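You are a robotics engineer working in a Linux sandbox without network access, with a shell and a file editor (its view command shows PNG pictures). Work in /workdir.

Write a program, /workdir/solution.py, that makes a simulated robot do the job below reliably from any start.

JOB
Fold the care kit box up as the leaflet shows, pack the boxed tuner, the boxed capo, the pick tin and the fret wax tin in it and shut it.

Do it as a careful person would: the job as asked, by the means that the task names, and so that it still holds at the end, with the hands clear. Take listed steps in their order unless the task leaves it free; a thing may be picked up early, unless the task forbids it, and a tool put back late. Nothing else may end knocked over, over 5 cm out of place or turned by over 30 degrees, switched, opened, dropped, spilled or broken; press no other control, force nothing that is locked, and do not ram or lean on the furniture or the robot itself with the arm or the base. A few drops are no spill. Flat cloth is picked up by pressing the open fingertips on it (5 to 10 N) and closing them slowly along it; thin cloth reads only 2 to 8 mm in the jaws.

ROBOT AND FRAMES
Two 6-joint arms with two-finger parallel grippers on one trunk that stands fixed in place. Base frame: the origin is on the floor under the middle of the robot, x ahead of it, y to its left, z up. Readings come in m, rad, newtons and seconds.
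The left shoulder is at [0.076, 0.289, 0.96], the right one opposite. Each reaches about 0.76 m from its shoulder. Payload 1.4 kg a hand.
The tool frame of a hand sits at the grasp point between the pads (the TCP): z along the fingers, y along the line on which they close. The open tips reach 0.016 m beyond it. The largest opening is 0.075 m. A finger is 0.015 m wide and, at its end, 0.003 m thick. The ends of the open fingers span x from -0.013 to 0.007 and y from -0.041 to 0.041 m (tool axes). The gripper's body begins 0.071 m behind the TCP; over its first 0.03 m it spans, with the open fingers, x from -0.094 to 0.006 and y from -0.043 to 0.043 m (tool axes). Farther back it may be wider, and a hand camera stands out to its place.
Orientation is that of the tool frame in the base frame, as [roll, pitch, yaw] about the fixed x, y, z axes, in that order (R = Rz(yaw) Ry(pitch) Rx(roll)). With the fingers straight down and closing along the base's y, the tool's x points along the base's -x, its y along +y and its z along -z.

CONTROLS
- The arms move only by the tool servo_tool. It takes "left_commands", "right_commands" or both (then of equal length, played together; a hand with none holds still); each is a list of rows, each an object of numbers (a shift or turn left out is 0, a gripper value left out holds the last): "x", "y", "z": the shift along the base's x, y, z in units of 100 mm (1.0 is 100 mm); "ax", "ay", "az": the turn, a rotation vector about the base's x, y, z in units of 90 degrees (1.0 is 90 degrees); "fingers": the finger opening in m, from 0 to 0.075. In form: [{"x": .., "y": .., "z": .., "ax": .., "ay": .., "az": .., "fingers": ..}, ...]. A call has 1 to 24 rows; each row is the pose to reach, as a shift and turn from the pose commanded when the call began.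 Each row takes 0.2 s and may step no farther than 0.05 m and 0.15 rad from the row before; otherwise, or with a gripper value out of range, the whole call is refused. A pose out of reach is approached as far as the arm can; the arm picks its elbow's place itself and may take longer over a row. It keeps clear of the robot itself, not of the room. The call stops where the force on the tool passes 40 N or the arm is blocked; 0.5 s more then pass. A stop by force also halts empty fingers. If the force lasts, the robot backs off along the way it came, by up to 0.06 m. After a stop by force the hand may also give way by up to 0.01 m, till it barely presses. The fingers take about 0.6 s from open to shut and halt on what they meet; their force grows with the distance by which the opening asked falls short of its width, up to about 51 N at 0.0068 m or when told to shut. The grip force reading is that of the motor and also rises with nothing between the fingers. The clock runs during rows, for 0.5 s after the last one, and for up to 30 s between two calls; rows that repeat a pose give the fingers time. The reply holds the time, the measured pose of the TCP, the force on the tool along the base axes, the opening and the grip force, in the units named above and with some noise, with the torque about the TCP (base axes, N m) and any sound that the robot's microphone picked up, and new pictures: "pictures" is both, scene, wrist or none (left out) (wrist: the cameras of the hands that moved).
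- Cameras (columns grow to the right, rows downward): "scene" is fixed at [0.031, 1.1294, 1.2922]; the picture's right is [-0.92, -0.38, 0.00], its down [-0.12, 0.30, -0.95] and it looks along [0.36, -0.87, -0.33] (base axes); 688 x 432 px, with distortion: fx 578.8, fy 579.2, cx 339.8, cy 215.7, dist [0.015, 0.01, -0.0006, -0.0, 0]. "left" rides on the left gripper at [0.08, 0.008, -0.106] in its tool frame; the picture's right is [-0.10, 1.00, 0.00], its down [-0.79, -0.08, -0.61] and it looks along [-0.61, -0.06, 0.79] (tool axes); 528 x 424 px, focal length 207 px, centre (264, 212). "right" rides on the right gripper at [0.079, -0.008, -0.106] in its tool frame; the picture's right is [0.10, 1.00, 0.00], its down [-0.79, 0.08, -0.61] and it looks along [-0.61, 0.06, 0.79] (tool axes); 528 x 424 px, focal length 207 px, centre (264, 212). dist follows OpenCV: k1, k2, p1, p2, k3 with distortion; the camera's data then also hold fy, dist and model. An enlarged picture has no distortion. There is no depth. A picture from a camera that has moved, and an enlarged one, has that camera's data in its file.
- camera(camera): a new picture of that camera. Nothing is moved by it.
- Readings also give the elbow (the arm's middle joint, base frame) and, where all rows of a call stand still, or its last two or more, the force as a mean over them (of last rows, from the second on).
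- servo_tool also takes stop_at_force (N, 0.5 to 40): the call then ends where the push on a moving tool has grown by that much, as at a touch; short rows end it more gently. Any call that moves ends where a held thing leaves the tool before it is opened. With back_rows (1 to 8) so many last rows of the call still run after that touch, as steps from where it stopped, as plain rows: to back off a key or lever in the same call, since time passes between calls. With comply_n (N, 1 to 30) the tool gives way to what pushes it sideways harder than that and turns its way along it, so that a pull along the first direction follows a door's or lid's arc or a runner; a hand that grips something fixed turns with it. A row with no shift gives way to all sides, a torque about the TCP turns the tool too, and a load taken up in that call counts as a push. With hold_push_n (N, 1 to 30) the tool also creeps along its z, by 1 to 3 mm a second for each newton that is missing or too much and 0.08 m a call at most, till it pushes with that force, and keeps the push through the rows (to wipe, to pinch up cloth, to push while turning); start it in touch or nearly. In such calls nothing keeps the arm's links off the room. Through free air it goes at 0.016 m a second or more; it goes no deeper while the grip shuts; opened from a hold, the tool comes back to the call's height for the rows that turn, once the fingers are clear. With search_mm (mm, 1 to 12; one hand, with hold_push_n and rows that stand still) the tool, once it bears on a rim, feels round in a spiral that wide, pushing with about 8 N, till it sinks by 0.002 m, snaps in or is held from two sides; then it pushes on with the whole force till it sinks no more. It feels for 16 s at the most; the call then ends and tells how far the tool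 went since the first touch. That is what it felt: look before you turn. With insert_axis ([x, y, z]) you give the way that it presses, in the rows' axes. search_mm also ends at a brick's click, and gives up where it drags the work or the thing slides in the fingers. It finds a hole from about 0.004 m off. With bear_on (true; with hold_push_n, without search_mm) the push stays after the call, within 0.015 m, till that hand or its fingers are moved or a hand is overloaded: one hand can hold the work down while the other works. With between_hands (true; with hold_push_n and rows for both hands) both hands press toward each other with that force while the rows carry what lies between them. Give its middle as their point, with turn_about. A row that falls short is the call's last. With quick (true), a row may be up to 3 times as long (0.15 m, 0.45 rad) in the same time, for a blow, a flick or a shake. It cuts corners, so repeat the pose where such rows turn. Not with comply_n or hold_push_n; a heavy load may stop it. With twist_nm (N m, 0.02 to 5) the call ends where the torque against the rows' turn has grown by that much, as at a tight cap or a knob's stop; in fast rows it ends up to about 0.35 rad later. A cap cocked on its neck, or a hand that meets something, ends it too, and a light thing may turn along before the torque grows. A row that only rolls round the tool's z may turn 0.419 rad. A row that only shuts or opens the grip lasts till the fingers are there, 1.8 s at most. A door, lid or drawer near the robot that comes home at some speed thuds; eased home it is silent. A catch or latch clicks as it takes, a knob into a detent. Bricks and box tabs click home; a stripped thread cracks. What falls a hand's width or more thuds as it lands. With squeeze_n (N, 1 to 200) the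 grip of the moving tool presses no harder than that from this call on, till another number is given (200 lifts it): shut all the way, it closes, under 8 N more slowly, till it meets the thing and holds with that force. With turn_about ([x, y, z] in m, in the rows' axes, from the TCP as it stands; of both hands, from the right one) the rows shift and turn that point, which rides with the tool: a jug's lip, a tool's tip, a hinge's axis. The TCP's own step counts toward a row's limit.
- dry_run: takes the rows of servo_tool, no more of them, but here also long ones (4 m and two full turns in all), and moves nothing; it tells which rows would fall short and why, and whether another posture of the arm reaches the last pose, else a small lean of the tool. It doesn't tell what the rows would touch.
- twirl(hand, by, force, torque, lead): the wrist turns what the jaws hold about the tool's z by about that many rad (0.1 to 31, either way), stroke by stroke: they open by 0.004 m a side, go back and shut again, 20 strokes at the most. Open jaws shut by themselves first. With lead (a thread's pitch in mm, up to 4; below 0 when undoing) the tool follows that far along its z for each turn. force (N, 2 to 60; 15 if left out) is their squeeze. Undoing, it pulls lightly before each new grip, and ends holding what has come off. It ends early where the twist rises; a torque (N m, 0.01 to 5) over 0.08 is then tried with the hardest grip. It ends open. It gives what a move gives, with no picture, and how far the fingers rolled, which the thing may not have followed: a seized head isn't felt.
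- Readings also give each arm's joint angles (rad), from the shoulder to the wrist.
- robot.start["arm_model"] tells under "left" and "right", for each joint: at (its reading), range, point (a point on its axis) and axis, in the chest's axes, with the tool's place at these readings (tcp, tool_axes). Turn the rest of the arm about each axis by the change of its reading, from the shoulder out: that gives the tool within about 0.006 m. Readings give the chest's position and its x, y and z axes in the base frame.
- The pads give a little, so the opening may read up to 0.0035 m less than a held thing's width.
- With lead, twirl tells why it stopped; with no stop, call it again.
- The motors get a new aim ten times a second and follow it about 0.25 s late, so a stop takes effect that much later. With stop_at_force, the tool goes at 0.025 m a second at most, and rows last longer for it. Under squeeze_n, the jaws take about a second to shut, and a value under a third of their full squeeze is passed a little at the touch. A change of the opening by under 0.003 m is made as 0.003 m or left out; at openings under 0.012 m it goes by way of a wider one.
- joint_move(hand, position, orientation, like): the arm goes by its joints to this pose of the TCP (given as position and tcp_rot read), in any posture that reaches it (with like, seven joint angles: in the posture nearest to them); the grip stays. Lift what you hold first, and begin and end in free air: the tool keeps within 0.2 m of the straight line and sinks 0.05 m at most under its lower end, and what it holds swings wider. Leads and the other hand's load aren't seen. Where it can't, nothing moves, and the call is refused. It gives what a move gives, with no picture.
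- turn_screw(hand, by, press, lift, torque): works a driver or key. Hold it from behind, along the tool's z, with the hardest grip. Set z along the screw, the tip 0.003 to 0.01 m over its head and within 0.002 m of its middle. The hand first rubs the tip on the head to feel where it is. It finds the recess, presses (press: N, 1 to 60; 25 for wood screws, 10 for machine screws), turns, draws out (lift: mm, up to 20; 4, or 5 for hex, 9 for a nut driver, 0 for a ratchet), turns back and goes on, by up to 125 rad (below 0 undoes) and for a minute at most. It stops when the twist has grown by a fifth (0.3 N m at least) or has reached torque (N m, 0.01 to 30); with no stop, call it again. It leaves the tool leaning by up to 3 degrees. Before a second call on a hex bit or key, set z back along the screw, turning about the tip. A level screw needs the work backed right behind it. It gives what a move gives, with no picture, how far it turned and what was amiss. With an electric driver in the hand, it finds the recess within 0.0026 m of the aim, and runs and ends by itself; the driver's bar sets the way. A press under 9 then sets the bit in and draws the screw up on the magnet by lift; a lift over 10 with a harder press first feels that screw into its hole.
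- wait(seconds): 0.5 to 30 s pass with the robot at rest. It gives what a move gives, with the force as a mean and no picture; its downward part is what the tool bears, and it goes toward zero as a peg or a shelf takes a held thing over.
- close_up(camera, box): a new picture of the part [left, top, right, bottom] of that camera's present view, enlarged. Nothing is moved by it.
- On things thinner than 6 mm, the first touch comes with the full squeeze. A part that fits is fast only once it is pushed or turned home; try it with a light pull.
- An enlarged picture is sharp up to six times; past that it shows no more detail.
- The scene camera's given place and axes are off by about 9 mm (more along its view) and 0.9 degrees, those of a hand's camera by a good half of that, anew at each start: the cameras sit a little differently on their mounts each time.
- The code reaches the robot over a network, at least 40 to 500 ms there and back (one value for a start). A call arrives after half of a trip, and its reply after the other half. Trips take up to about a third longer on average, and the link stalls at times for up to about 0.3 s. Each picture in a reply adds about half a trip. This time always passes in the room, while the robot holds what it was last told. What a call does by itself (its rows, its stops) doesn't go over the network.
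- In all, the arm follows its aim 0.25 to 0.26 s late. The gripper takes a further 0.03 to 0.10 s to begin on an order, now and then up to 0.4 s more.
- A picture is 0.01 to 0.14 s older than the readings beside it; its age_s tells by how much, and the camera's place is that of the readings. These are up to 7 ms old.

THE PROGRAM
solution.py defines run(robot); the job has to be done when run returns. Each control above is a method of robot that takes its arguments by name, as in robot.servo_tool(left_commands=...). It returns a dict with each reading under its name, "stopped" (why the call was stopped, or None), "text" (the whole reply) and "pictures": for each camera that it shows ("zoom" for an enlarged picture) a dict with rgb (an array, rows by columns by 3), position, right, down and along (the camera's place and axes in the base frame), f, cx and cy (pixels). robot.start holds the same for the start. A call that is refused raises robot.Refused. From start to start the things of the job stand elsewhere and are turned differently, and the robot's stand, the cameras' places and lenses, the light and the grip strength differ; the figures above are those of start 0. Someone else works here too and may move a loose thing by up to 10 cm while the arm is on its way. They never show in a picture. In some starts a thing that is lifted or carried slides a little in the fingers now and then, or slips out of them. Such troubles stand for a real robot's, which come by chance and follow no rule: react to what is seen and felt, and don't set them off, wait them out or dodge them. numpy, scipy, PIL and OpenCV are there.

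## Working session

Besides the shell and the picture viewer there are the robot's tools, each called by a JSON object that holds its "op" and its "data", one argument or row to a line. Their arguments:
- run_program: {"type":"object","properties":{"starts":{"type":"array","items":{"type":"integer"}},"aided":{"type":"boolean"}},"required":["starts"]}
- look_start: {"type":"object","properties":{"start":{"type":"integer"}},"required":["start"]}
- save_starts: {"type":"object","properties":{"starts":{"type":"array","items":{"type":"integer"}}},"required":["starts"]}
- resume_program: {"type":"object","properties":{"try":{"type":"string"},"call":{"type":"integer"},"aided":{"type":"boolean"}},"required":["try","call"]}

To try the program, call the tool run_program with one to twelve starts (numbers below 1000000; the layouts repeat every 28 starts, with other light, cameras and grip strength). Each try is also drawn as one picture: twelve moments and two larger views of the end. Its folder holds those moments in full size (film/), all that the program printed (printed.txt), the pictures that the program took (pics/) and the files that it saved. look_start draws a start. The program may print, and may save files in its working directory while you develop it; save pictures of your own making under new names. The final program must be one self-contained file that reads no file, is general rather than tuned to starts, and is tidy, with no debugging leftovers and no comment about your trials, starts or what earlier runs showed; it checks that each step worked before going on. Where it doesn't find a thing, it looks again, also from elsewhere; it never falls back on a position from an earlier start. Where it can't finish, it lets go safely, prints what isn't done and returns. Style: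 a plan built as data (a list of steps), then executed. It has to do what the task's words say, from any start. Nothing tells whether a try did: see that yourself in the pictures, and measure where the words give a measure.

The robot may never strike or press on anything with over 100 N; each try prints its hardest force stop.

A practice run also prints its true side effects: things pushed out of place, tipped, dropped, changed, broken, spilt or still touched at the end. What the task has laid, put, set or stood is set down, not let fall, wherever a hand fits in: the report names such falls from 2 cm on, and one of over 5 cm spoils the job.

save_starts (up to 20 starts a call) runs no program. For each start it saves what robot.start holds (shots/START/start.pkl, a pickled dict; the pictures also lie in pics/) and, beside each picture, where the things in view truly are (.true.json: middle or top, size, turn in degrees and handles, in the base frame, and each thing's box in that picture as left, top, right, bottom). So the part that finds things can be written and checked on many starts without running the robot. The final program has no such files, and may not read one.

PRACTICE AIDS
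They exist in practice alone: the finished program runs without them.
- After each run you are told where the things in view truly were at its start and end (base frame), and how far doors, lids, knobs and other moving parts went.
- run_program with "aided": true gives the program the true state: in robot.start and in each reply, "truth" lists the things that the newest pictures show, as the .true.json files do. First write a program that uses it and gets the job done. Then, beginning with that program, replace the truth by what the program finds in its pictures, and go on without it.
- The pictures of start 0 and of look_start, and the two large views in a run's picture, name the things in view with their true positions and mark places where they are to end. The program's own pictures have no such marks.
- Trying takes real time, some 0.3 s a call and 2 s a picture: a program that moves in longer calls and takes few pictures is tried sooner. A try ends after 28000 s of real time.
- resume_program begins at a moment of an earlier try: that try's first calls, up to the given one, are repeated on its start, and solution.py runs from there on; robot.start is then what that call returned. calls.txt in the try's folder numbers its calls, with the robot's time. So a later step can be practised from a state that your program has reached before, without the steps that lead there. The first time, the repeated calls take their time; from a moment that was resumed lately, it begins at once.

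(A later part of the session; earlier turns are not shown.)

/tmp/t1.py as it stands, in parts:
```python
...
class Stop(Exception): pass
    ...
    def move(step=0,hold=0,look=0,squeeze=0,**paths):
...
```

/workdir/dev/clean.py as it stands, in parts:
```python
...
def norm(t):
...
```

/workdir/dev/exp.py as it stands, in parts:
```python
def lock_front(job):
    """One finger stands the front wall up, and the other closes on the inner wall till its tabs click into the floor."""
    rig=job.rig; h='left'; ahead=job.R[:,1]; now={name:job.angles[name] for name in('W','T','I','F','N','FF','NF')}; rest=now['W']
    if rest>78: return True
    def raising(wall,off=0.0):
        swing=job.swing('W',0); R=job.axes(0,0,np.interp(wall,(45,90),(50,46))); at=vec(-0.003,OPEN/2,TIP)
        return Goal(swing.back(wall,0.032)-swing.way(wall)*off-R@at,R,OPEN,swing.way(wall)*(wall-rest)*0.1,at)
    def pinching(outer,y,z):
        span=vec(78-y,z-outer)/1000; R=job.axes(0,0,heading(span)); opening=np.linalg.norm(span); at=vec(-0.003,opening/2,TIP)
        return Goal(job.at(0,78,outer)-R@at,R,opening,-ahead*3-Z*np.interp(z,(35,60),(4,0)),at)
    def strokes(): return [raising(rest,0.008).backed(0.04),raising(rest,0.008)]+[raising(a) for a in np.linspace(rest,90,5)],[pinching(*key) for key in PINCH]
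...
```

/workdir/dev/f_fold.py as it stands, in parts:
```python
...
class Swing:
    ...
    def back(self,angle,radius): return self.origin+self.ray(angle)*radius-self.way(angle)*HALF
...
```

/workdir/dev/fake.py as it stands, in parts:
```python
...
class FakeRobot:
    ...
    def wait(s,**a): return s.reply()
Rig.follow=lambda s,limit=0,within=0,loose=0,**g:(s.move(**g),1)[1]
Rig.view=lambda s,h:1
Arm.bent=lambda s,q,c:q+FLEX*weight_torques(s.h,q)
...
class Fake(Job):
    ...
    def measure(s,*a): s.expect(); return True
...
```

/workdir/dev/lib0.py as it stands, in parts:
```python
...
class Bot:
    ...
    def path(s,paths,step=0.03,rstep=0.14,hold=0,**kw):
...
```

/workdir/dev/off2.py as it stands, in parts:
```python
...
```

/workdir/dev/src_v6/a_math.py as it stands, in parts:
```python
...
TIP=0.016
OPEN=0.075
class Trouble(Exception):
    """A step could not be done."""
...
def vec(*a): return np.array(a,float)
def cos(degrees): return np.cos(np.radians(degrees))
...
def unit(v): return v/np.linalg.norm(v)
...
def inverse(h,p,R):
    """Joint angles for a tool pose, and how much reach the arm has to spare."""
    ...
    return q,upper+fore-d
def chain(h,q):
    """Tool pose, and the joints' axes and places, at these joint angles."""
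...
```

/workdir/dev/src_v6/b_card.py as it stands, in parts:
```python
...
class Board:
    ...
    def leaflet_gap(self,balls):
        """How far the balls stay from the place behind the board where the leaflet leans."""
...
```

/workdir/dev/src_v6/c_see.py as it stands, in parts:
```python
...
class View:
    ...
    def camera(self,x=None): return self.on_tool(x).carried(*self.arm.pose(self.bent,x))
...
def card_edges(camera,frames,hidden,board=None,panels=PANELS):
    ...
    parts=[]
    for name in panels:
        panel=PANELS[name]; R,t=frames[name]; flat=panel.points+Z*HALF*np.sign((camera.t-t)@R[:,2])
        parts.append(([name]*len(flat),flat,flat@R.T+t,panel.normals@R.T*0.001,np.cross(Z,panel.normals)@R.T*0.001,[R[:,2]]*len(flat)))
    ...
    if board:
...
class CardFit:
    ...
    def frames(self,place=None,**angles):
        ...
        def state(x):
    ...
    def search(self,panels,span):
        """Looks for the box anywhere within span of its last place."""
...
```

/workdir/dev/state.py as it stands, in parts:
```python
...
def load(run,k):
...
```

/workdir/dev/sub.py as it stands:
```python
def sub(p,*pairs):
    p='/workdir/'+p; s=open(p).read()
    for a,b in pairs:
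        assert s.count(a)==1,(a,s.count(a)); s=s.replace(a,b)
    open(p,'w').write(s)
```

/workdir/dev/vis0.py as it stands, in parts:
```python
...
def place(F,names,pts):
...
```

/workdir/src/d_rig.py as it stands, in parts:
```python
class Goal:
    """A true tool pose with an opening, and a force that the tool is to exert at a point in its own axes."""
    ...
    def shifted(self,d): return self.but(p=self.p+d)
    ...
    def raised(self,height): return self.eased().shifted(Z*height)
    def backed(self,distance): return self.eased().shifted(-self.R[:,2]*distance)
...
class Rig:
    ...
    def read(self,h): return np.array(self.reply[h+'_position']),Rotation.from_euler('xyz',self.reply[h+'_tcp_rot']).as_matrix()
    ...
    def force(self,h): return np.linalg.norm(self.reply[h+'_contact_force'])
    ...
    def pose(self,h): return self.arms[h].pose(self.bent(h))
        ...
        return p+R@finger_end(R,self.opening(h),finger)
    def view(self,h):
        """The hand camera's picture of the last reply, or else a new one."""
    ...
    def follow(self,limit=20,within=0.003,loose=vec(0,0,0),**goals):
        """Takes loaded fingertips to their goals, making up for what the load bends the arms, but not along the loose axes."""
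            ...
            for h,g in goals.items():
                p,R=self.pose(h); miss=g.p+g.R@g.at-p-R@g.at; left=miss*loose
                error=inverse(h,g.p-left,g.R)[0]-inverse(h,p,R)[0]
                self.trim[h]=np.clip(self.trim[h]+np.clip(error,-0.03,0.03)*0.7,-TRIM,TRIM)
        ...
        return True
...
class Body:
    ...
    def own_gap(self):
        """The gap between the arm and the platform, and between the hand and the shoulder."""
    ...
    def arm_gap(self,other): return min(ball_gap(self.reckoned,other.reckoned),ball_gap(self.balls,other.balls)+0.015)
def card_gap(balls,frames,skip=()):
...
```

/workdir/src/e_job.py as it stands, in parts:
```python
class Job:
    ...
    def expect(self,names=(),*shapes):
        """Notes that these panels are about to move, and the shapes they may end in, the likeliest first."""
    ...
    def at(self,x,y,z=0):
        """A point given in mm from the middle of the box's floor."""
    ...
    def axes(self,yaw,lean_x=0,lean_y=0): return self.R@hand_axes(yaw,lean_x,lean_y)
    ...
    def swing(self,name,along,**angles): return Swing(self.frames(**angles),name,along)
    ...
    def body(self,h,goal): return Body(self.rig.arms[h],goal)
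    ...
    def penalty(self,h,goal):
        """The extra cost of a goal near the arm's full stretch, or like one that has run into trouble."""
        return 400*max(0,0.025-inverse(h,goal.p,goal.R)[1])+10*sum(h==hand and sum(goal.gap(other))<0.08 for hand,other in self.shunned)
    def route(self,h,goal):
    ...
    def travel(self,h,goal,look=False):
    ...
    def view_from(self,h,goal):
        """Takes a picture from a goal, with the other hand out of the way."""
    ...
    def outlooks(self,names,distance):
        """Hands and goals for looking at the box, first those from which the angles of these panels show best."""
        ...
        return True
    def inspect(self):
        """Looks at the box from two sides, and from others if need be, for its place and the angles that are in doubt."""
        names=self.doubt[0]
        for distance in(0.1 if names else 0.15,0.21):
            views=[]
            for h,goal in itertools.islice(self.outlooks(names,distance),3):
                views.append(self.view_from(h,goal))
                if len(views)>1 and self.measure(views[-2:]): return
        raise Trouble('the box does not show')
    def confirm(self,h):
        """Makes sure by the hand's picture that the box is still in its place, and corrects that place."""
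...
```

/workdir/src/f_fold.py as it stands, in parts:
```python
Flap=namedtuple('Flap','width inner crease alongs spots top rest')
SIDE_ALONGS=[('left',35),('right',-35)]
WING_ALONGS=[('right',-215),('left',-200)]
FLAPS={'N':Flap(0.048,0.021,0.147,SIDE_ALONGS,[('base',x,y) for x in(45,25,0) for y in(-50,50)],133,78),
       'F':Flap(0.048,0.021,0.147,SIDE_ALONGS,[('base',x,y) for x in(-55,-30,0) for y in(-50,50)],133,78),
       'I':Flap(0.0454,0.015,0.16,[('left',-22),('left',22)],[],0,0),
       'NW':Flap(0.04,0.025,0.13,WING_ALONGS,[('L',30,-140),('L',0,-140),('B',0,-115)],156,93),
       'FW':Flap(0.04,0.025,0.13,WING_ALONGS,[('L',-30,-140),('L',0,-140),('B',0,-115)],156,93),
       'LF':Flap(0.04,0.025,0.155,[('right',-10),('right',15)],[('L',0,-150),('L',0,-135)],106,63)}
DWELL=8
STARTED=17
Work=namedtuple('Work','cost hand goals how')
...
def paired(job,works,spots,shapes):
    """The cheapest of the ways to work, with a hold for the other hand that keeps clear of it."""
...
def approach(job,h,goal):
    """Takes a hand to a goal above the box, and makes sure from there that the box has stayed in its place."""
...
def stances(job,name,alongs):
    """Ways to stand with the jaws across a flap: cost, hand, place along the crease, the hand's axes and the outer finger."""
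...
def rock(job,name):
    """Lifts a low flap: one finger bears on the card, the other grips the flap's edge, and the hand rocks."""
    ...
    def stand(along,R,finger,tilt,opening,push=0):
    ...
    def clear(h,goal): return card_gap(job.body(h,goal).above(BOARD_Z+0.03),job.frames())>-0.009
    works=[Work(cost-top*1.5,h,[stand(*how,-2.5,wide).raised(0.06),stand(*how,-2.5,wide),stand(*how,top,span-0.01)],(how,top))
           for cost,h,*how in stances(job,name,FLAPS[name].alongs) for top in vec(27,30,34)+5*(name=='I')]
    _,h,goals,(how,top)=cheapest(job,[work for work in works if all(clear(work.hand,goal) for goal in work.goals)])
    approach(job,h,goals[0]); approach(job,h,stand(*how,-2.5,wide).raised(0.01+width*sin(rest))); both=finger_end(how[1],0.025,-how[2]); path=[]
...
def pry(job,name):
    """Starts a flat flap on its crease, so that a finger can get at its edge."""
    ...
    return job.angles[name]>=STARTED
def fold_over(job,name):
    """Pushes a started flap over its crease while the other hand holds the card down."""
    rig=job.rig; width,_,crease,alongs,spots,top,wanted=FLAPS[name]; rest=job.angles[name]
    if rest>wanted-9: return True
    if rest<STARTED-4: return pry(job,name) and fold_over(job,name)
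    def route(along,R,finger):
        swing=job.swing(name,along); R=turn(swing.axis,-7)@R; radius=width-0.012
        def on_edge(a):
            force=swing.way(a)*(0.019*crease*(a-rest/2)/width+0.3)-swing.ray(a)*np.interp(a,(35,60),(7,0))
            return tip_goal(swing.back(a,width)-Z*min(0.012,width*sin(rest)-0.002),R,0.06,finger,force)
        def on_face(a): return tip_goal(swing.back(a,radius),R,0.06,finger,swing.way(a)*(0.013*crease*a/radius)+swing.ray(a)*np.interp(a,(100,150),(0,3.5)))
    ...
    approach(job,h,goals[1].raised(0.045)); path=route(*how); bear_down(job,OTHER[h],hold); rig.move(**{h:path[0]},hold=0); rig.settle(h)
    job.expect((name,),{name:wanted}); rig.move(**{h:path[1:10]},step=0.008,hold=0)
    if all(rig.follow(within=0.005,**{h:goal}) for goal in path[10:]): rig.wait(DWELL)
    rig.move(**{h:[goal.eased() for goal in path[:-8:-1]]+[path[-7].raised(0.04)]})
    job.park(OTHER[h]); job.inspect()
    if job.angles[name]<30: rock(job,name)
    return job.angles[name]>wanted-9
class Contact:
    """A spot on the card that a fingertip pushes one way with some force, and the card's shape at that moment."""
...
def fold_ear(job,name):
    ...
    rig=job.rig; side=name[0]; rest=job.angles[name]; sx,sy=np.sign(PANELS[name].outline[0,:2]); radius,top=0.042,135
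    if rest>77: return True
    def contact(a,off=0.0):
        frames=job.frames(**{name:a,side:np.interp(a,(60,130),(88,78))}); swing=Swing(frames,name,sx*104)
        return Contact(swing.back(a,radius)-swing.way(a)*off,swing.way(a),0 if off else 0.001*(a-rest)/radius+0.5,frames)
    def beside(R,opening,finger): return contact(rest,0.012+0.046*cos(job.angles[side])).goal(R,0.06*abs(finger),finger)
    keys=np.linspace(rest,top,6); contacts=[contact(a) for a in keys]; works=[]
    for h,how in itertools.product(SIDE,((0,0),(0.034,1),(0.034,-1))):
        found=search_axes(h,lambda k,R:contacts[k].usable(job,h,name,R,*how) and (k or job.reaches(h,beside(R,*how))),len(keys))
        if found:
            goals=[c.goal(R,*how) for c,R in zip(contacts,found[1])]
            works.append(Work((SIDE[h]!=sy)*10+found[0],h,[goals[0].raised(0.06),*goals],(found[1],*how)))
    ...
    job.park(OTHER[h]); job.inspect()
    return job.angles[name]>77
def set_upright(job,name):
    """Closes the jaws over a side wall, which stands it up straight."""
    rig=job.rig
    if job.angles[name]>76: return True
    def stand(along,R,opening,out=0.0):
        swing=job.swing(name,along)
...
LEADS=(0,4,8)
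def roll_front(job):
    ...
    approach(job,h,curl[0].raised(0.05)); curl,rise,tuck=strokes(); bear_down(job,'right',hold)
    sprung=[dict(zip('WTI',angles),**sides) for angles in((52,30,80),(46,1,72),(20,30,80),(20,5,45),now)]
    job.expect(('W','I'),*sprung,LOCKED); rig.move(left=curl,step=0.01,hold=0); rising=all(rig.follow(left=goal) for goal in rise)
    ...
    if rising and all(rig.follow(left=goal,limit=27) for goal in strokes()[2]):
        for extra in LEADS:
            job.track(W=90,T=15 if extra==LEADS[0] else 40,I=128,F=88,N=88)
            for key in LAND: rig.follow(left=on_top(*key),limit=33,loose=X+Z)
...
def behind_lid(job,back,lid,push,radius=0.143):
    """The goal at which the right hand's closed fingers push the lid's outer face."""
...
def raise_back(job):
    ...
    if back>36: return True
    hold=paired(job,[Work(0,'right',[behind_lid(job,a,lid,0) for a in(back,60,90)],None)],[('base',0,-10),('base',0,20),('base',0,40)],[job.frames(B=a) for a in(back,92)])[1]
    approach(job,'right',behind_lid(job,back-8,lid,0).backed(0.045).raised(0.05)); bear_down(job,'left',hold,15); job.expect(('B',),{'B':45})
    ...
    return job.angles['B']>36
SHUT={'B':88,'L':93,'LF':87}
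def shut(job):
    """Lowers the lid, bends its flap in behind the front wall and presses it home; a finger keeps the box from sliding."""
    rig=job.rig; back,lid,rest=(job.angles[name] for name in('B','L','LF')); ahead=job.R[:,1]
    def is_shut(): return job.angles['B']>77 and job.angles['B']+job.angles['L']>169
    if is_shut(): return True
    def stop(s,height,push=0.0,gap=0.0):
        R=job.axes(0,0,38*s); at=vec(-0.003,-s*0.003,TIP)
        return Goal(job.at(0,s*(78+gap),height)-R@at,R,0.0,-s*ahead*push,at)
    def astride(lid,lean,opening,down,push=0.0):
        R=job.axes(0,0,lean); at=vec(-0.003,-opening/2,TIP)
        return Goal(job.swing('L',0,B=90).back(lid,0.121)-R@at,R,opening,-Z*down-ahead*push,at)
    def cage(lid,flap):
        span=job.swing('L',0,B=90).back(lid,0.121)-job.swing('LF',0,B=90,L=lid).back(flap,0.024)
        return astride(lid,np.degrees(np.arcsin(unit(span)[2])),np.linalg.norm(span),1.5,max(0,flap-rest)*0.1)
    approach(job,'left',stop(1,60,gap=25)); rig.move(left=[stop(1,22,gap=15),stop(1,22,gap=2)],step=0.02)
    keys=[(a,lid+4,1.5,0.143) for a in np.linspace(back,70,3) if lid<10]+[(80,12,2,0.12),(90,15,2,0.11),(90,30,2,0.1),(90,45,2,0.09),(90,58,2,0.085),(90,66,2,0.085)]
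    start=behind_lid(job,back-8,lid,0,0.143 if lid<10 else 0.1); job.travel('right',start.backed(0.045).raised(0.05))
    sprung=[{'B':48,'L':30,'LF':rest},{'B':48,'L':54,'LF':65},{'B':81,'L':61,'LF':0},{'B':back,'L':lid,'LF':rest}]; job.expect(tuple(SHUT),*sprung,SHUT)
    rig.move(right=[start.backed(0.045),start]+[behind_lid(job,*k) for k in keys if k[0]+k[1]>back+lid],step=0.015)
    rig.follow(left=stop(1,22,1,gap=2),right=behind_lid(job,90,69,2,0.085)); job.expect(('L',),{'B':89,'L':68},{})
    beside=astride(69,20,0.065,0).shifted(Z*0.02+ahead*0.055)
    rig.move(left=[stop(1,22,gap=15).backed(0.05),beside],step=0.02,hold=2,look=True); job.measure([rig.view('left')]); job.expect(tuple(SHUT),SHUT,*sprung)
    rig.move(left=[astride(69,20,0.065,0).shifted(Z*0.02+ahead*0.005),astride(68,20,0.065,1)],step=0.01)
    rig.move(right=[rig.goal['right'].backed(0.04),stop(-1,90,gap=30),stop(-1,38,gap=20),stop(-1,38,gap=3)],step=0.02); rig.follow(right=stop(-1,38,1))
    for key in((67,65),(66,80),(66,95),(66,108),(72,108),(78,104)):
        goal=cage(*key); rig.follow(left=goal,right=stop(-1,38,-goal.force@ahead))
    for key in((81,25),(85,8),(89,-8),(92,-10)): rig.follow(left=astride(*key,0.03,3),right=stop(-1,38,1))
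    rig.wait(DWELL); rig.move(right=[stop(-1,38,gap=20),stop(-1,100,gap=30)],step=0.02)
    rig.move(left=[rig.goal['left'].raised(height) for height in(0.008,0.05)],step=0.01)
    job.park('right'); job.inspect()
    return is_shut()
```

```bash
cd /workdir && cat dev/bench.py; ls runs/11[14]*/keep_*measure.pkl | wc -l; du -sh runs; df -h . | tail -1
```

```text
import os; os.environ['OMP_NUM_THREADS']=os.environ['OPENBLAS_NUM_THREADS']='1'
exec(open('/workdir/dev/off2.py').read())
cv2.setNumThreads(1)
def jobof(D):
    job=Job.__new__(Job); job.goods=make_goods(); job.board=Board(*D['board']) if D['board'] else None; job.load=None
    job.put_box(*D['before'][0])
    for n,(p,R) in D['goods'].items(): job.goods[n].p,job.goods[n].R=p,R
    job.angles=dict(D['before'][1]); views=[]
    for d in D['views']: v=mkview(d['h'],d); v.arm.board_tint=d['tint']; views.append(v)
    return job,views
def true_place(D): b=D['T']['box']; return D['off']+[*b['centre'][:2],b['yaw']%360-180]
def draw(view,camera,frames):
    im=view.rgb.copy(); e=card_edges(camera,frames,view.hidden())
    for u in e.uv: cv2.circle(im,tuple(np.round(u).astype(int).tolist()),1,(255,0,255),-1)
    return im
def one(a):
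    f,size=a; D=pickle.load(open(f,'rb'))
    if D['off'] is None: return None
    job,views=jobof(D); rng=np.random.default_rng(sum(f.encode())); tp=true_place(D)
    if size: a=rng.uniform(0,360); job.put_box(*(tp+[size*cos(a),size*sin(a),rng.uniform(-1,1)*min(size*200,15)]))
    t0=time.time(); job.doubt=D['names'],D['guesses']; ok=job.measure(views); e=(job.place-tp)*[1000,1000,1]; T=D['T']
    err={n:job.angles[n]-T[n]['now'] for n in PANELS if n in T}
    return dict(f=f[14:].replace('keep_','').replace('_measure.pkl',''),ok=ok,e=e,err=err,names=D['names'],T={n:T[n]['now'] for n in err},t=time.time()-t0)
if __name__=='__main__':
    import multiprocessing as mp
    size=float(sys.argv[1])/1000; every=int(sys.argv[2]); fs=sorted(f for r in sys.argv[3:] for f in glob.glob(f'/workdir/runs/{r}*/keep_*measure.pkl'))[::every]
    R=[r for r in mp.Pool(2).map(one,[(f,size) for f in fs]) if r]; bad=0
    for r in R:
        w={n:f"{r['T'][n]+v:.0f}/{r['T'][n]:.0f}" for n,v in r['err'].items() if abs(v)>(7 if n not in'TI' else 14) and (n in r['names'] or abs(v)>12)}
        if not r['ok'] or np.abs(r['e']*[1,1,3]).max()>8 or w: bad+=1; print(r['f'],'' if r['ok'] else 'NOFIT',r['e'].round().astype(int),r['names'],w)
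    print(len(R),'bad',bad,'time',np.mean([r['t'] for r in R]).round(1),'place rms',np.sqrt(np.mean([np.minimum(r['e']**2,64) for r in R if r['ok']],0)).round(1))
    for n in PANELS:
        v=[r['err'][n] for r in R if n in r['names'] and n in r['err'] and abs(r['err'][n])<12]
        if v: print(n,f'{np.mean(v):.1f}±{np.std(v):.1f}',end='; ')
360
6.7G	runs
/dev/vda        252G  8.1G   74G  10% /
```

```bash
cd /workdir && cat dev/off2.py | head -8; time python3 dev/bench.py 0 2 114 | tail -12; cp src/c_see.py /tmp/c_see_old.py; python3 - <<'P'
exec(open('/workdir/dev/sub.py').read())
sub('src/c_see.py',("panel=PANELS[name]; R,t=frames[name]; flat=panel.points+Z*HALF*np.sign((camera.t-t)@R[:,2])",
"panel=PANELS[name]; R,t=frames[name]; eye=(camera.t-t)@R; cut_shows=(np.sum((eye-panel.points)*panel.normals,1)>0)&(abs(R[2,2])<0.9)\n        flat=panel.points+np.outer(np.where(cut_shows,-1,1),Z)*HALF*np.sign(eye[2])"))
P
echo; python3 dev/bench.py 0 2 114 | tail -12
```

```text
import pickle,glob,sys,time
exec(''.join(open(f).read() for f in sorted(glob.glob('/workdir/src/*.py'))))
np.set_printoptions(precision=4,suppress=True,linewidth=200)
def mkview(h,d):
    arm=Arm(h); arm.x=d['x']; m=d['mount']
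    return View(arm,dict(rgb=d['rgb'],right=m['R'][:,0],down=m['R'][:,1],along=m['R'][:,2],position=m['t'],f=m['f'],cx=m['centre'][0]+0.5,cy=m['centre'][1]+0.5),(np.zeros(3),np.eye(3)),d['bent'],d['opening'],d['other'])
def load(s):
    D=pickle.load(open(f'/workdir/runs/069_start{s}/views.pkl','rb')); D['views']=[(tag,mkview(h,d),T) for tag,h,d,T in D['data']]; return D
multiprocessing.pool.RemoteTraceback: 
"""
Traceback (most recent call last):
  File "/workdir/dev/bench.py", line 21, in one
    t0=time.time(); job.doubt=D['names'],D['guesses']; ok=job.measure(views); e=(job.place-tp)*[1000,1000,1]; T=D['T']
                                                          ~~~~~~~~~~~^^^^^^^
  File "<string>", line 716, in measure
  File "<string>", line 709, in card_fit
AttributeError: 'Job' object has no attribute 'rig'
"""

The above exception was the direct cause of the following exception:

Traceback (most recent call last):
  File "/workdir/dev/bench.py", line 27, in <module>
    R=[r for r in mp.Pool(2).map(one,[(f,size) for f in fs]) if r]; bad=0
                  ~~~~~~~~~~~~~~^^^^^^^^^^^^^^^^^^^^^^^^^^^^
AttributeError: 'Job' object has no attribute 'rig'

real	0m0.694s
user	0m0.496s
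sys	0m0.153s
multiprocessing.pool.RemoteTraceback: 
"""
Traceback (most recent call last):
  File "/workdir/dev/bench.py", line 21, in one
    t0=time.time(); job.doubt=D['names'],D['guesses']; ok=job.measure(views); e=(job.place-tp)*[1000,1000,1]; T=D['T']
                                                          ~~~~~~~~~~~^^^^^^^
  File "<string>", line 717, in measure
  File "<string>", line 710, in card_fit
AttributeError: 'Job' object has no attribute 'rig'
"""

The above exception was the direct cause of the following exception:

Traceback (most recent call last):
  File "/workdir/dev/bench.py", line 27, in <module>
    R=[r for r in mp.Pool(2).map(one,[(f,size) for f in fs]) if r]; bad=0
                  ~~~~~~~~~~~~~~^^^^^^^^^^^^^^^^^^^^^^^^^^^^
AttributeError: 'Job' object has no attribute 'rig'
```

```bash
cd /workdir && sed -i 's/job.load=None$/job.load=None; job.rig=Rig.__new__(Rig); job.rig.goal=dict.fromkeys(SIDE)/' dev/bench.py && cp src/c_see.py /tmp/c_see_new.py && echo NEW && time python3 dev/bench.py 0 1 114 | tail -22 | cut -c1-200; cp /tmp/c_see_old.py src/c_see.py; echo; echo OLD; python3 dev/bench.py 0 1 114 | tail -22 | cut -c1-200
```

```text
NEW
114_start28/369  [ 1 -1  0] ('W', 'I') {'T': '25/9', 'I': '83/36'}
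114_start28/651  [0 2 0] ('LF',) {'LF': '18/25'}
114_start28/811  [-1  0  0] ('B', 'L', 'LF') {'LF': '63/85'}
114_start33/205  [0 0 0] ('F',) {'F': '11/22'}
114_start33/667  [2 0 0] ('L',) {'L': '80/68'}
114_start33/695  [ 3 -1 -1] ('B', 'L', 'LF') {'L': '82/95', 'LF': '72/85'}
114_start36/775 NOFIT [  97 -102  -23] ('B', 'L', 'LF') {'B': '88/56', 'L': '93/61', 'LF': '87/8'}
114_start36/779 NOFIT [111 -91 -11] ('B', 'L', 'LF') {'B': '88/40', 'L': '93/50', 'LF': '87/7'}
114_start36/783  [-1  1 -1] ('B', 'L', 'LF') {'B': '51/40', 'L': '30/49', 'LF': '35/6'}
179 bad 9 time 0.8 place rms [2.1 1.5 0.5]
W 0.6±0.6; I 1.0±2.1; B 0.4±3.1; L 0.8±3.4; LF -2.4±3.0; F -0.0±2.5; FF -0.1±0.3; FB -0.6±0.4; FW 0.2±1.1; N -0.3±1.7; NF 0.5±0.8; NB -0.2±0.4; NW -0.9±1.5; 

OLD
114_start33/205  [0 1 0] ('F',) {'F': '11/22'}
114_start36/731  [ 1 -1  0] ('L',) {'L': '55/69'}
114_start36/775 NOFIT [  97 -102  -23] ('B', 'L', 'LF') {'B': '88/56', 'L': '93/61', 'LF': '87/8'}
114_start36/779 NOFIT [111 -91 -11] ('B', 'L', 'LF') {'B': '88/40', 'L': '93/50', 'LF': '87/7'}
114_start36/783  [ 0  2 -1] ('B', 'L', 'LF') {'B': '51/40', 'L': '29/49', 'LF': '32/6'}
179 bad 5 time 0.9 place rms [2.1 1.8 0.5]
W 0.4±0.5; I 1.3±3.4; B -1.0±3.6; L 1.1±1.5; LF -1.7±2.4; F -2.4±1.9; FF 0.9±1.5; FB -1.4±1.6; FW -2.2±1.2; N 1.0±2.5; NF 1.1±1.4; NB 0.1±1.6; NW -0.4±2.1; 
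real	1m20.308s
user	2m26.613s
sys	0m7.302s
```

```bash
cd /workdir && echo OLD; python3 dev/bench.py 0 1 111 100 | tail -32 | cut -c1-200; cp /tmp/c_see_new.py src/c_see.py; echo; echo NEW; python3 dev/bench.py 0 1 111 100 | tail -32 | cut -c1-200
```

```text
OLD
100_start0/687  [-1  0  0] ('B', 'L', 'LF') {'LF': '76/86'}
111_start29/504  [ 0 -6  1] ('LF',) {'LF': '69/62'}
111_start29/521  [ 2 -3  1] ('B',) {'B': '14/-0', 'L': '0/22'}
111_start29/538  [-1 -2  1] ('B',) {'B': '14/-0', 'L': '0/23'}
111_start29/554  [ 0 -1  1] ('B',) {'B': '16/-0', 'L': '0/24'}
111_start29/570  [ 0 -1  1] ('B',) {'B': '16/-0', 'L': '0/25'}
111_start29/586  [ 0 -2  1] ('B',) {'B': '16/-0', 'L': '0/26'}
111_start31/521  [ 1 -8  0] ('LF',) {'LF': '71/60'}
111_start31/537  [1 0 0] ('B',) {'B': '18/6', 'L': '0/21'}
111_start31/554  [3 1 0] ('B',) {'B': '18/6', 'L': '0/23'}
111_start31/572  [3 0 0] ('B',) {'B': '18/6', 'L': '0/24'}
111_start31/590  [3 0 0] ('B',) {'B': '20/6', 'L': '0/26', 'LF': '100/60'}
111_start31/608  [2 1 0] ('B',) {'B': '20/6', 'L': '0/27', 'LF': '101/61'}
111_start37/757  [ 0 -1 -1] ('B', 'L', 'LF') {'LF': '77/85'}
330 bad 14 time 0.9 place rms [2.4 1.8 0.5]
W 0.4±1.0; I -0.3±3.8; B 0.5±4.1; L 0.3±1.8; LF -1.2±4.4; F -2.3±1.7; FF 1.1±1.5; FB -0.6±1.5; FW -2.9±1.2; N 1.0±2.5; NF 1.4±1.0; NB -0.6±1.7; NW -0.5±2.1; 

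NEW
100_start0/687  [2 0 0] ('B', 'L', 'LF') {'LF': '61/86'}
100_start8/725  [ 1 -3 -1] ('B', 'L', 'LF') {'L': '85/95'}
111_start29/521  [ 1 -4  0] ('B',) {'B': '14/-0', 'L': '0/22'}
111_start29/538  [-1 -3  0] ('B',) {'B': '14/-0', 'L': '0/23'}
111_start29/554  [ 0 -2  1] ('B',) {'B': '16/-0', 'L': '0/24'}
111_start29/570  [ 0 -2  0] ('B',) {'B': '16/-0', 'L': '0/25'}
111_start29/586  [ 0 -3  0] ('B',) {'B': '16/-0', 'L': '0/26'}
111_start31/537  [0 0 0] ('B',) {'B': '20/6', 'L': '0/21'}
111_start31/554  [3 1 0] ('B',) {'B': '18/6', 'L': '0/23'}
111_start31/572  [4 0 0] ('B',) {'B': '20/6', 'L': '0/24'}
111_start31/590  [3 0 0] ('B',) {'B': '18/6', 'L': '0/26'}
111_start31/608  [2 1 0] ('B',) {'B': '19/6', 'L': '0/27', 'LF': '103/61', 'FW': '78/90'}
111_start34/567  [1 1 0] ('LF',) {'LF': '16/26'}
111_start34/755  [ 3  2 -1] ('B', 'L', 'LF') {'LF': '101/85'}
111_start39/637  [3 0 0] ('LF',) {'LF': '15/22'}
111_start39/815  [ 0 -1  0] ('B', 'L', 'LF') {'LF': '72/86'}
330 bad 16 time 0.9 place rms [2.4 1.6 0.5]
W 1.5±1.5; I -0.5±3.2; B 0.0±1.0; L -0.6±3.1; LF -2.1±3.7; F 0.1±2.2; FF 0.2±0.5; FB -0.4±0.7; FW -0.4±1.8; N -0.4±1.7; NF 0.9±0.8; NB -0.5±0.6; NW -0.1±1.7; 
```

```bash
cd /workdir && sed -i 's/(abs(R\[2,2\])<0.9)/(abs(R[2,2])<0.995)/' src/c_see.py && python3 dev/bench.py 0 1 111 100 114 | grep -v "start29/5\|start31/[56]" | tail -32 | cut -c1-200
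```

```text
100_start0/687  [-1 -1  0] ('B', 'L', 'LF') {'LF': '63/86'}
100_start8/725  [ 0 -4 -1] ('B', 'L', 'LF') {'L': '85/95'}
111_start34/755  [ 4  3 -1] ('B', 'L', 'LF') {'L': '111/95', 'LF': '49/85'}
111_start39/815  [ 0 -1  0] ('B', 'L', 'LF') {'LF': '72/86'}
114_start28/369  [ 1 -1  0] ('W', 'I') {'I': '115/36'}
114_start28/811  [-1  0  0] ('B', 'L', 'LF') {'LF': '63/85'}
114_start33/667  [3 0 0] ('L',) {'L': '80/68'}
114_start33/695  [ 3 -1 -1] ('B', 'L', 'LF') {'L': '87/95'}
114_start36/775 NOFIT [  97 -102  -23] ('B', 'L', 'LF') {'B': '88/56', 'L': '93/61', 'LF': '87/8'}
114_start36/779 NOFIT [111 -91 -11] ('B', 'L', 'LF') {'B': '88/40', 'L': '93/50', 'LF': '87/7'}
114_start36/783  [-1  1 -1] ('B', 'L', 'LF') {'B': '51/40', 'L': '30/49', 'LF': '35/6'}
114_start60/797  [-2 -1  0] ('B', 'L', 'LF') {'LF': '77/86'}
509 bad 22 time 0.8 place rms [2.3 1.5 0.5]
W 1.2±1.2; I 0.8±2.9; B 0.1±2.3; L -0.2±3.6; LF -0.9±2.4; F 0.4±1.6; FF 0.0±0.5; FB -0.5±0.6; FW 0.3±1.0; N 0.5±1.0; NF 0.7±0.9; NB -0.4±0.5; NW 1.2±1.1; 
```

```bash
cd /workdir && awk '/^22 raise/,/^23 pack/' runs/114_start33/log.txt | cut -c1-150 | head -30; grep -l "leant on" runs/*/log.txt | tr '\n' ' '; cat > /tmp/t2.py <<'P'
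exec(open('/workdir/dev/state.py').read())
job=load('114_start33',22); back,lid=job.angles['B'],job.angles['L']
w,hold=paired(job,[Work(0,'right',[behind_lid(job,a,lid,0) for a in(back,60,90)],None)],[('base',0,-10),('base',0,20),('base',0,40)],[job.frames(B=a) for a in(back,92)])
print(job.place,hold.p,hold.R[:,2],hold.R[:,0]); b=job.body('left',hold.but(force=-Z*15)); print('own',b.own_gap(),job.rig.arms['left'].aim(hold)[0],job.rig.arms['left'].x[:6],[b.arm_gap(job.body('right',g)) for g in w.goals],job.board.leaflet_gap(b.balls))
print(b.balls[HAND:])
for a in(20,60,90): print(a,card_gap(b.balls[HAND:],job.frames(B=a)))
P
python3 /tmp/t2.py
```

```text
22 raise the back wall call 580 885s
    # 581 servo r21 [398, -266, 881] F[0, 0, 2] o0  
    # 582 servo r2 [400, -264, 877] F[-3, 1, 0] o0  
  582 confirm [-0.2, 1.0, -0.2] [-1, -1, 0]
    # 583 servo l19 [387, 23, 784] F[-1, 0, 2] o0  
    # 584 servo l5 [386, 25, 773] F[-5, 4, 13] o0  
    # 585 servo r24 [388, -49, 944] F[-5, -7, 0] o0  
  >> 585 the left forearm leant on something, up to 6 N 
    # 586 servo r2 [388, -48, 944] F[-4, -8, 1] o0  
  >> 586 the left forearm leant on something, up to 5 N 
    # 587 servo r2 [389, -48, 943] F[0, -5, 3] o0  
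  >> 587 the left forearm leant on something, up to 5 N 
    # 588 servo r2 [388, -48, 941] F[6, -4, 3] o0  
  >> 588 the left forearm leant on something, up to 6 N 
    # 589 servo r2 [390, -46, 942] F[1, -3, 0] o0  
  >> 589 the left forearm leant on something, up to 5 N 
    #f 589 r True want [ -0. -63. 173.] is [ -3. -68. 169.] [ 1. -3.  0.]
    # 590 wait  
  >> 590 the left forearm leant on something, up to 5 N 
    # 591 servo r14 [398, -228, 926] F[3, 1, -1] o0  
  >> 591 the left forearm leant on something, up to 5 N 
    # 592 servo r12 [341, -414, 950] F[5, -2, 1] o74  
    # 593 servo l18 [339, 424, 955] F[1, 1, 0] o75  
    # 594 servo r20 [355, -69, 863] F[0, -1, 2] o74  
    # 595 servo r2 [356, -68, 863] F[0, 0, 2] o74  
    # 596 servo r20 [335, -414, 951] F[2, -1, 2] o74  
    # 597 servo l20 [390, -18, 863] F[-5, 3, 0] o75  
    # 598 servo l2 [391, -18, 863] F[-5, 3, 0] o75  
  598 measure True [1, -1, 0] B=42/42 [397.0, 35.0, 0.0] 
23 pack the boxed tuner call 598 930s
runs/114_start33/log.txt [0.393 0.033 1.384] [0.391 0.027 0.772] [ 0.344 -0.245 -0.906] [-0.939 -0.068 -0.338]
own 0.052 [0.647 0.605 1.956 0.126 1.592 0.679] [-0.005 -0.021  0.006  0.009 -0.013 -0.015] [np.float64(0.2248005242072101), np.float64(0.14406855465643795), np.float64(0.055448133044633516)] 0.16008024163764784
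[[0.065 0.288 0.888 0.035]
 [0.075 0.288 0.923 0.035]
 [0.085 0.288 0.958 0.035]
 [0.085 0.288 0.958 0.04 ]
 [0.101 0.275 0.99  0.04 ]
 [0.118 0.263 1.021 0.04 ]
 [0.135 0.25  1.052 0.04 ]
 [0.152 0.237 1.083 0.04 ]
 [0.169 0.225 1.115 0.04 ]
 [0.186 0.212 1.146 0.04 ]
 [0.203 0.199 1.177 0.04 ]
 [0.26  0.157 1.176 0.04 ]
 [0.273 0.147 1.152 0.04 ]
 [0.286 0.138 1.127 0.04 ]
 [0.298 0.128 1.103 0.04 ]
 [0.311 0.118 1.078 0.04 ]
 [0.324 0.109 1.054 0.04 ]
 [0.337 0.099 1.029 0.04 ]
 [0.35  0.089 1.005 0.04 ]
 [0.338 0.073 1.005 0.034]
 [0.362 0.105 1.005 0.034]
 [0.401 0.052 0.952 0.033]
 [0.423 0.035 0.965 0.033]
 [0.35  0.089 1.005 0.027]
 [0.376 0.07  0.978 0.027]
 [0.401 0.052 0.952 0.027]]
20 0.12238107751661667
60 0.1106451814457855
90 0.015242399404478984
```

```bash
cd /workdir && python3 - <<'P'
import glob,re,numpy as np,collections
S=collections.defaultdict(list)
for f in glob.glob('runs/11[14]*/log.txt')+glob.glob('runs/100*/log.txt'):
    k=None
    for l in open(f):
        if re.match(r'\d+ \w',l): k=int(l.split()[0])
        m=re.search(r'f (\d+) (\w) True.*want \[(.*?)\] is \[(.*?)\]',l)
        if m:
            a,b=(np.array(x.split(),float) for x in(m[3],m[4]))
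            if k==14 and a[0]==37: a[[0,2]]=b[[0,2]]
            if a[2]<1 : continue
            S[k].append((np.linalg.norm(a-b),f.split('/')[1],m[1]))
for k in sorted(S): v=sorted(S[k],reverse=True); print(k,len(v),[(round(a),b,c) for a,b,c in v[:7]])
P
```

```text
5 108 [(5, '100_start0', '130'), (5, '111_start34', '200'), (5, '111_start39', '153'), (5, '111_start39', '151'), (4, '111_start34', '201'), (4, '100_start35', '167'), (4, '111_start37', '186')]
7 114 [(19, '100_start2', '218'), (17, '100_start2', '214'), (14, '100_start2', '222'), (12, '100_start2', '210'), (11, '100_start2', '226'), (8, '100_start2', '230'), (7, '114_start60', '259')]
14 621 [(14, '100_start2', '442'), (14, '100_start2', '674'), (13, '100_start2', '438'), (13, '100_start2', '430'), (13, '100_start13', '321'), (12, '100_start2', '450'), (12, '100_start2', '666')]
16 78 [(16, '114_start33', '465'), (16, '111_start31', '420'), (14, '114_start36', '503'), (13, '100_start8', '449'), (12, '111_start34', '481'), (8, '114_start60', '517'), (7, '100_start8', '456')]
18 90 [(13, '111_start31', '467'), (12, '111_start29', '451'), (11, '100_start35', '536'), (11, '111_start39', '589'), (10, '100_start0', '496'), (10, '114_start28', '622'), (9, '114_start33', '508')]
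20 78 [(5, '111_start37', '613'), (5, '111_start37', '611'), (5, '114_start35', '539'), (5, '114_start28', '661'), (5, '111_start39', '650'), (5, '111_start31', '508'), (5, '100_start35', '577')]
22 19 [(7, '114_start33', '589'), (3, '114_start35', '577'), (3, '111_start29', '530'), (3, '100_start35', '629'), (3, '100_start0', '571'), (2, '111_start31', '581'), (2, '111_start31', '563')]
28 239 [(29, '114_start36', '739'), (25, '114_start36', '743'), (21, '114_start36', '760'), (18, '114_start36', '756'), (14, '114_start36', '756'), (10, '114_start36', '760'), (7, '111_start34', '721')]
```

```bash
cd /workdir && python3 - <<'P'
exec(open('/workdir/dev/sub.py').read())
sub('src/a_math.py',("def chain(h,q):",'''def overreach(h,goal,least):
    """By how much a goal leaves the arm less than so much reach to spare."""
    return max(0,least-inverse(h,goal.p,goal.R)[1])
def chain(h,q):'''))
sub('src/d_rig.py',("    def view(self,h):",'''    def miss(self,h):
        """The way from the fingertip to its goal."""
        p,R=self.pose(h); goal=self.goal[h]
        return goal.p+goal.R@goal.at-p-R@goal.at
    def view(self,h):'''),
('''                p,R=self.pose(h); miss=g.p+g.R@g.at-p-R@g.at; left=miss*loose
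                error=inverse(h,g.p-left,g.R)[0]-inverse(h,p,R)[0]''','''                miss=self.miss(h); left=miss*loose; error=inverse(h,g.p-left,g.R)[0]-inverse(h,*self.pose(h))[0]'''))
sub('src/e_job.py',("400*max(0,0.025-inverse(h,goal.p,goal.R)[1])","400*overreach(h,goal,0.025)"),
('''    def inspect(self):
        """Looks at the box from two sides, and from others if need be, for its place and the angles that are in doubt."""
        names=self.doubt[0]
        for distance in(0.1 if names else 0.15,0.21):
            views=[]
            for h,goal in itertools.islice(self.outlooks(names,distance),3):
                views.append(self.view_from(h,goal))
                if len(views)>1 and self.measure(views[-2:]): return
        raise Trouble('the box does not show')
''','''    def look_over(self):
        """Looks at the box from two sides, and from others if need be."""
        names=self.doubt[0]
        for distance in(0.1 if names else 0.15,0.21):
            views=[]
            for h,goal in itertools.islice(self.outlooks(names,distance),3):
                views.append(self.view_from(h,goal))
                if len(views)>1 and self.measure(views[-2:]): return
        raise Trouble('the box does not show')
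    def inspect(self):
        """Measures the box's place and the angles that are in doubt; once more if the looks were aimed at the wrong place."""
        before,angles,doubt=self.t,dict(self.angles),self.doubt; self.look_over()
        if np.linalg.norm(self.t-before)>0.035: self.angles,self.doubt=angles,doubt; self.look_over()
'''))
sub('src/f_fold.py',
("Flap=namedtuple('Flap','width inner crease alongs spots top rest')","Flap=namedtuple('Flap','width inner crease alongs spots top wanted')"),
("for y in(-50,50)],133,78),\n       'F'","for y in(-50,50)],135,77),\n       'F'"),("for y in(-50,50)],133,78)","for y in(-50,50)],140,77)"),
("('B',0,-115)],156,93),\n       'FW'","('B',0,-115)],156,86),\n       'FW'"),("('B',0,-115)],156,93)","('B',0,-115)],158,86)"),("106,63)","108,56)"),
('''    works=[Work(cost-top*1.5,h,[stand(*how,-2.5,wide).raised(0.06),stand(*how,-2.5,wide),stand(*how,top,span-0.01)],(how,top))
           for cost,h,*how in stances(job,name,FLAPS[name].alongs) for top in vec(27,30,34)+5*(name=='I')]
''','''    works=[]
    for (cost,h,*how),top in itertools.product(stances(job,name,FLAPS[name].alongs),vec(27,30,34)+5*(name=='I')):
        start,end=stand(*how,-2.5,wide),stand(*how,top,span-0.01)
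        works.append(Work(cost-top*1.5+1000*overreach(h,end,0.045),h,[start.raised(0.06),start,end],(how,top)))
'''),
('''def fold_over(job,name):
    """Pushes a started flap over its crease while the other hand holds the card down."""
    rig=job.rig; width,_,crease,alongs,spots,top,wanted=FLAPS[name]; rest=job.angles[name]
    if rest>wanted-9: return True
    if rest<STARTED-4: return pry(job,name) and fold_over(job,name)
''','''def push_over(job,name,top):
    """Pushes a started flap over its crease to an angle while the other hand holds the card down."""
    rig=job.rig; width,_,crease,alongs,spots,_,wanted=FLAPS[name]; rest=job.angles[name]
'''),
('''    job.expect((name,),{name:wanted}); rig.move(**{h:path[1:10]},step=0.008,hold=0)
    if all(rig.follow(within=0.005,**{h:goal}) for goal in path[10:]): rig.wait(DWELL)
''','''    job.expect((name,),{name:wanted+4}); rig.move(**{h:path[1:10]},step=0.008,hold=0)
    if all(rig.follow(within=0.005,**{h:goal}) for goal in path[10:-1]): rig.follow(within=0.005,**{h:path[-1]}); rig.wait(DWELL)
'''),
('''    if job.angles[name]<30: rock(job,name)
    return job.angles[name]>wanted-9
''','''def fold_over(job,name):
    """Folds a flap so far that it stays up; a second stroke goes farther if it has sprung back too much."""
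    flap=FLAPS[name]
    for extra in(0,7):
        if job.angles[name]>=flap.wanted: break
        if job.angles[name]<(30 if extra else STARTED-4): rock(job,name)
        if job.angles[name]<STARTED-4: return False
        push_over(job,name,flap.top+extra*(job.angles[name]>45))
    return job.angles[name]>flap.wanted-6
'''),
("    if rest>77: return True\n","    if rest>78: return True\n"),("    return job.angles[name]>77\n","    return job.angles[name]>78\n"),
("    if job.angles[name]>76: return True\n","    if job.angles[name]>78: return True\n"),
("def beside(R,opening,finger): return contact(rest,0.012+0.046*cos(job.angles[side])).goal(R,0.06*abs(finger),finger)","def beside(R,_,finger): return contact(rest,0.012+0.046*cos(job.angles[side])).goal(R,0.06*abs(finger),finger)"),
("for angles in((52,30,80),(46,1,72),(20,30,80),(20,5,45),now)]","for angles in((53,3,48),(52,30,80),(46,1,72),(20,30,80),(20,5,45),now)]"),
("        for extra in LEADS:\n","        job.expect(('W','I'),*sprung[1:],sprung[0],LOCKED)\n        for extra in LEADS:\n"),
("[job.frames(B=a) for a in(back,92)])[1]","[job.frames(),job.frames(B=92),job.frames(B=92,L=lid+15)])[1]"))
s=open('src/f_fold.py').read(); a=s.index("def shut(job):")
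s=s[:a]+'''def shut(job):
    """Lowers the lid, bends its flap in behind the front wall and presses it home; a finger keeps the box from sliding."""
    rig=job.rig; back,lid,rest=(job.angles[name] for name in SHUT); ahead=job.R[:,1]
    def is_shut(): return job.angles['B']>77 and job.angles['B']+job.angles['L']>162
    if is_shut(): return True
    def stop(s,height,push=0.0,gap=0.0):
        """Closed fingers against the front wall (s is 1) or the back wall (-1)."""
        R=job.axes(0,0,38*s); at=vec(-0.003,-s*0.003,TIP)
        return Goal(job.at(0,s*(78+gap),height)-R@at,R,0.0,-s*ahead*push,at)
    def astride(lid,lean,opening,down,push=0.0):
        """One finger on the lid near its front, the other out over the flap."""
        R=job.axes(0,0,lean); at=vec(-0.003,-opening/2,TIP)
        return Goal(job.swing('L',0,B=90).back(lid,0.121)-R@at,R,opening,-Z*down-ahead*push,at)
    def cage(lid,flap,opening=None):
        """Astride with the other finger on the flap's face, or farther out on that line."""
        span=job.swing('L',0,B=90).back(lid,0.121)-job.swing('LF',0,B=90,L=lid).back(flap,0.024)
        return astride(lid,np.degrees(np.arcsin(unit(span)[2])),opening or np.linalg.norm(span),1.5,max(0,flap-rest)*0.1)
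    def reached(goal): return rig.follow(left=goal,right=stop(-1,38,max(1,-goal.force@ahead))) and np.linalg.norm(rig.miss('left'))<0.014
    approach(job,'left',stop(1,60,gap=25)); rig.move(left=[stop(1,22,gap=15),stop(1,22,gap=2)],step=0.02)
    keys=[(a,lid+4,1.5,0.143) for a in np.linspace(back,70,3) if lid<10]+LOWER
    start=behind_lid(job,back-8,lid,0,0.143 if lid<10 else 0.1); job.travel('right',start.backed(0.045).raised(0.05))
    sprung=[dict(zip(SHUT,angles)) for angles in((44,50,rest),(48,30,rest),(44,50,10),(81,61,0),(back,lid,rest))]; job.expect(tuple(SHUT),*sprung,SHUT)
    rig.move(right=[start.backed(0.045),start]+[behind_lid(job,*key) for key in keys if key[0]+key[1]>back+lid],step=0.015)
    rig.follow(left=stop(1,22,1,gap=2),right=behind_lid(job,90,69,2,0.085)); job.expect(('L',),{'B':89,'L':68},{})
    above=astride(69,20,OPEN,0).raised(0.026); beside=above.shifted(ahead*0.055); first=max(10,rest-20)
    rig.move(left=[stop(1,22,gap=15).backed(0.05),beside],step=0.02,hold=2,look=True); job.measure([rig.view('left')]); job.expect(tuple(SHUT),*sprung,SHUT)
    rig.move(left=[astride(69,20,OPEN,0).raised(0.026),astride(68,20,OPEN,1)],step=0.01)
    rig.move(right=[rig.goal['right'].backed(0.04),stop(-1,90,gap=30),stop(-1,38,gap=20),stop(-1,38,gap=3)],step=0.02); rig.follow(right=stop(-1,38,1))
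    rig.move(left=[cage(68,first,opening) for opening in(OPEN,0.065,0.055,None)]+[cage(67,a) for a in np.linspace(first,60,3)],step=0.01)
    home=all(reached(cage(*key)) for key in BEND) and all(reached(astride(*key,0.03,3)) for key in PRESS)
    if home: job.expect(tuple(SHUT),SHUT,*sprung); rig.wait(DWELL)
    else: rig.move(left=Goal(*rig.pose('left'),OPEN))
    rig.move(right=[stop(-1,38,gap=20),stop(-1,100,gap=50),stop(-1,130,gap=140)],step=0.02)
    rig.move(left=[rig.goal['left'].raised(0.008),rig.goal['left'].raised(0.04),beside],step=0.01,hold=4,look=True)
    if not (job.measure([rig.view('left')]) and home and is_shut()):
        job.expect(tuple(SHUT),{name:job.angles[name] for name in SHUT},*sprung,SHUT); job.inspect()
    return is_shut()
'''
s=s.replace("SHUT={'B':88,'L':93,'LF':87}\n","""SHUT={'B':88,'L':93,'LF':87}
LOWER=[(80,12,2,0.12),(90,15,2,0.11),(90,30,2,0.1),(90,45,2,0.09),(90,58,2,0.085),(90,66,2,0.085)]
BEND=[(67,65),(66,80),(66,95),(66,108),(72,108),(78,104)]
PRESS=[(81,25),(85,8),(89,-8),(92,-10)]
""").replace("above=astride(69,20,OPEN,0).raised(0.026); beside=above.shifted(ahead*0.055); first","beside=astride(69,20,OPEN,0).shifted(Z*0.026+ahead*0.055); first")
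open('src/f_fold.py','w').write(s)
P
export OMP_NUM_THREADS=1 OPENBLAS_NUM_THREADS=1; sed -i 's/^Rig.view=lambda s,h:1/Rig.view=lambda s,h:1\nRig.miss=lambda s,h:0/' dev/fake.py; (timeout 550 python3 dev/fake.py 4 9 0 3 > /tmp/f1.txt 2>&1 &  timeout 550 python3 dev/fake.py 11 8 6 1 > /tmp/f2.txt 2>&1; wait); cat /tmp/f1.txt /tmp/f2.txt | grep -v capo; sed -i 's/^probe.*/probe("114_start60",4,"N",35)/' /tmp/t1.py; python3 /tmp/t1.py | cut -c1-150 | sed -n '2p;7p'
```

```text
9 j4 3.0 -1.4 home
     [ 0.402  0.03  -2.   ]
     65s rows 4169
     16 fold the near wing up: arms 40 platform 20 route -4 4s
3 j4 -0.5 10.8 home
     [0.375 0.055 1.   ]
     64s rows 3844
     28 shut the lid: arms 24 platform 52 route 5 0s
left [0.385 0.06  0.771] read [ 0.646  0.565  1.997  0.238  1.285 -0.935] cmd [ 0.646  0.603  2.021  0.308  1.302 -0.918] margin 1.033 spare 0.191 own
left [0.4   0.06  0.785] read [ 0.514  0.962  1.274  1.033  1.007 -1.078] cmd [ 0.514  1.002  1.292  0.956  1.126 -1.107] margin 0.579 spare 0.070 own
```

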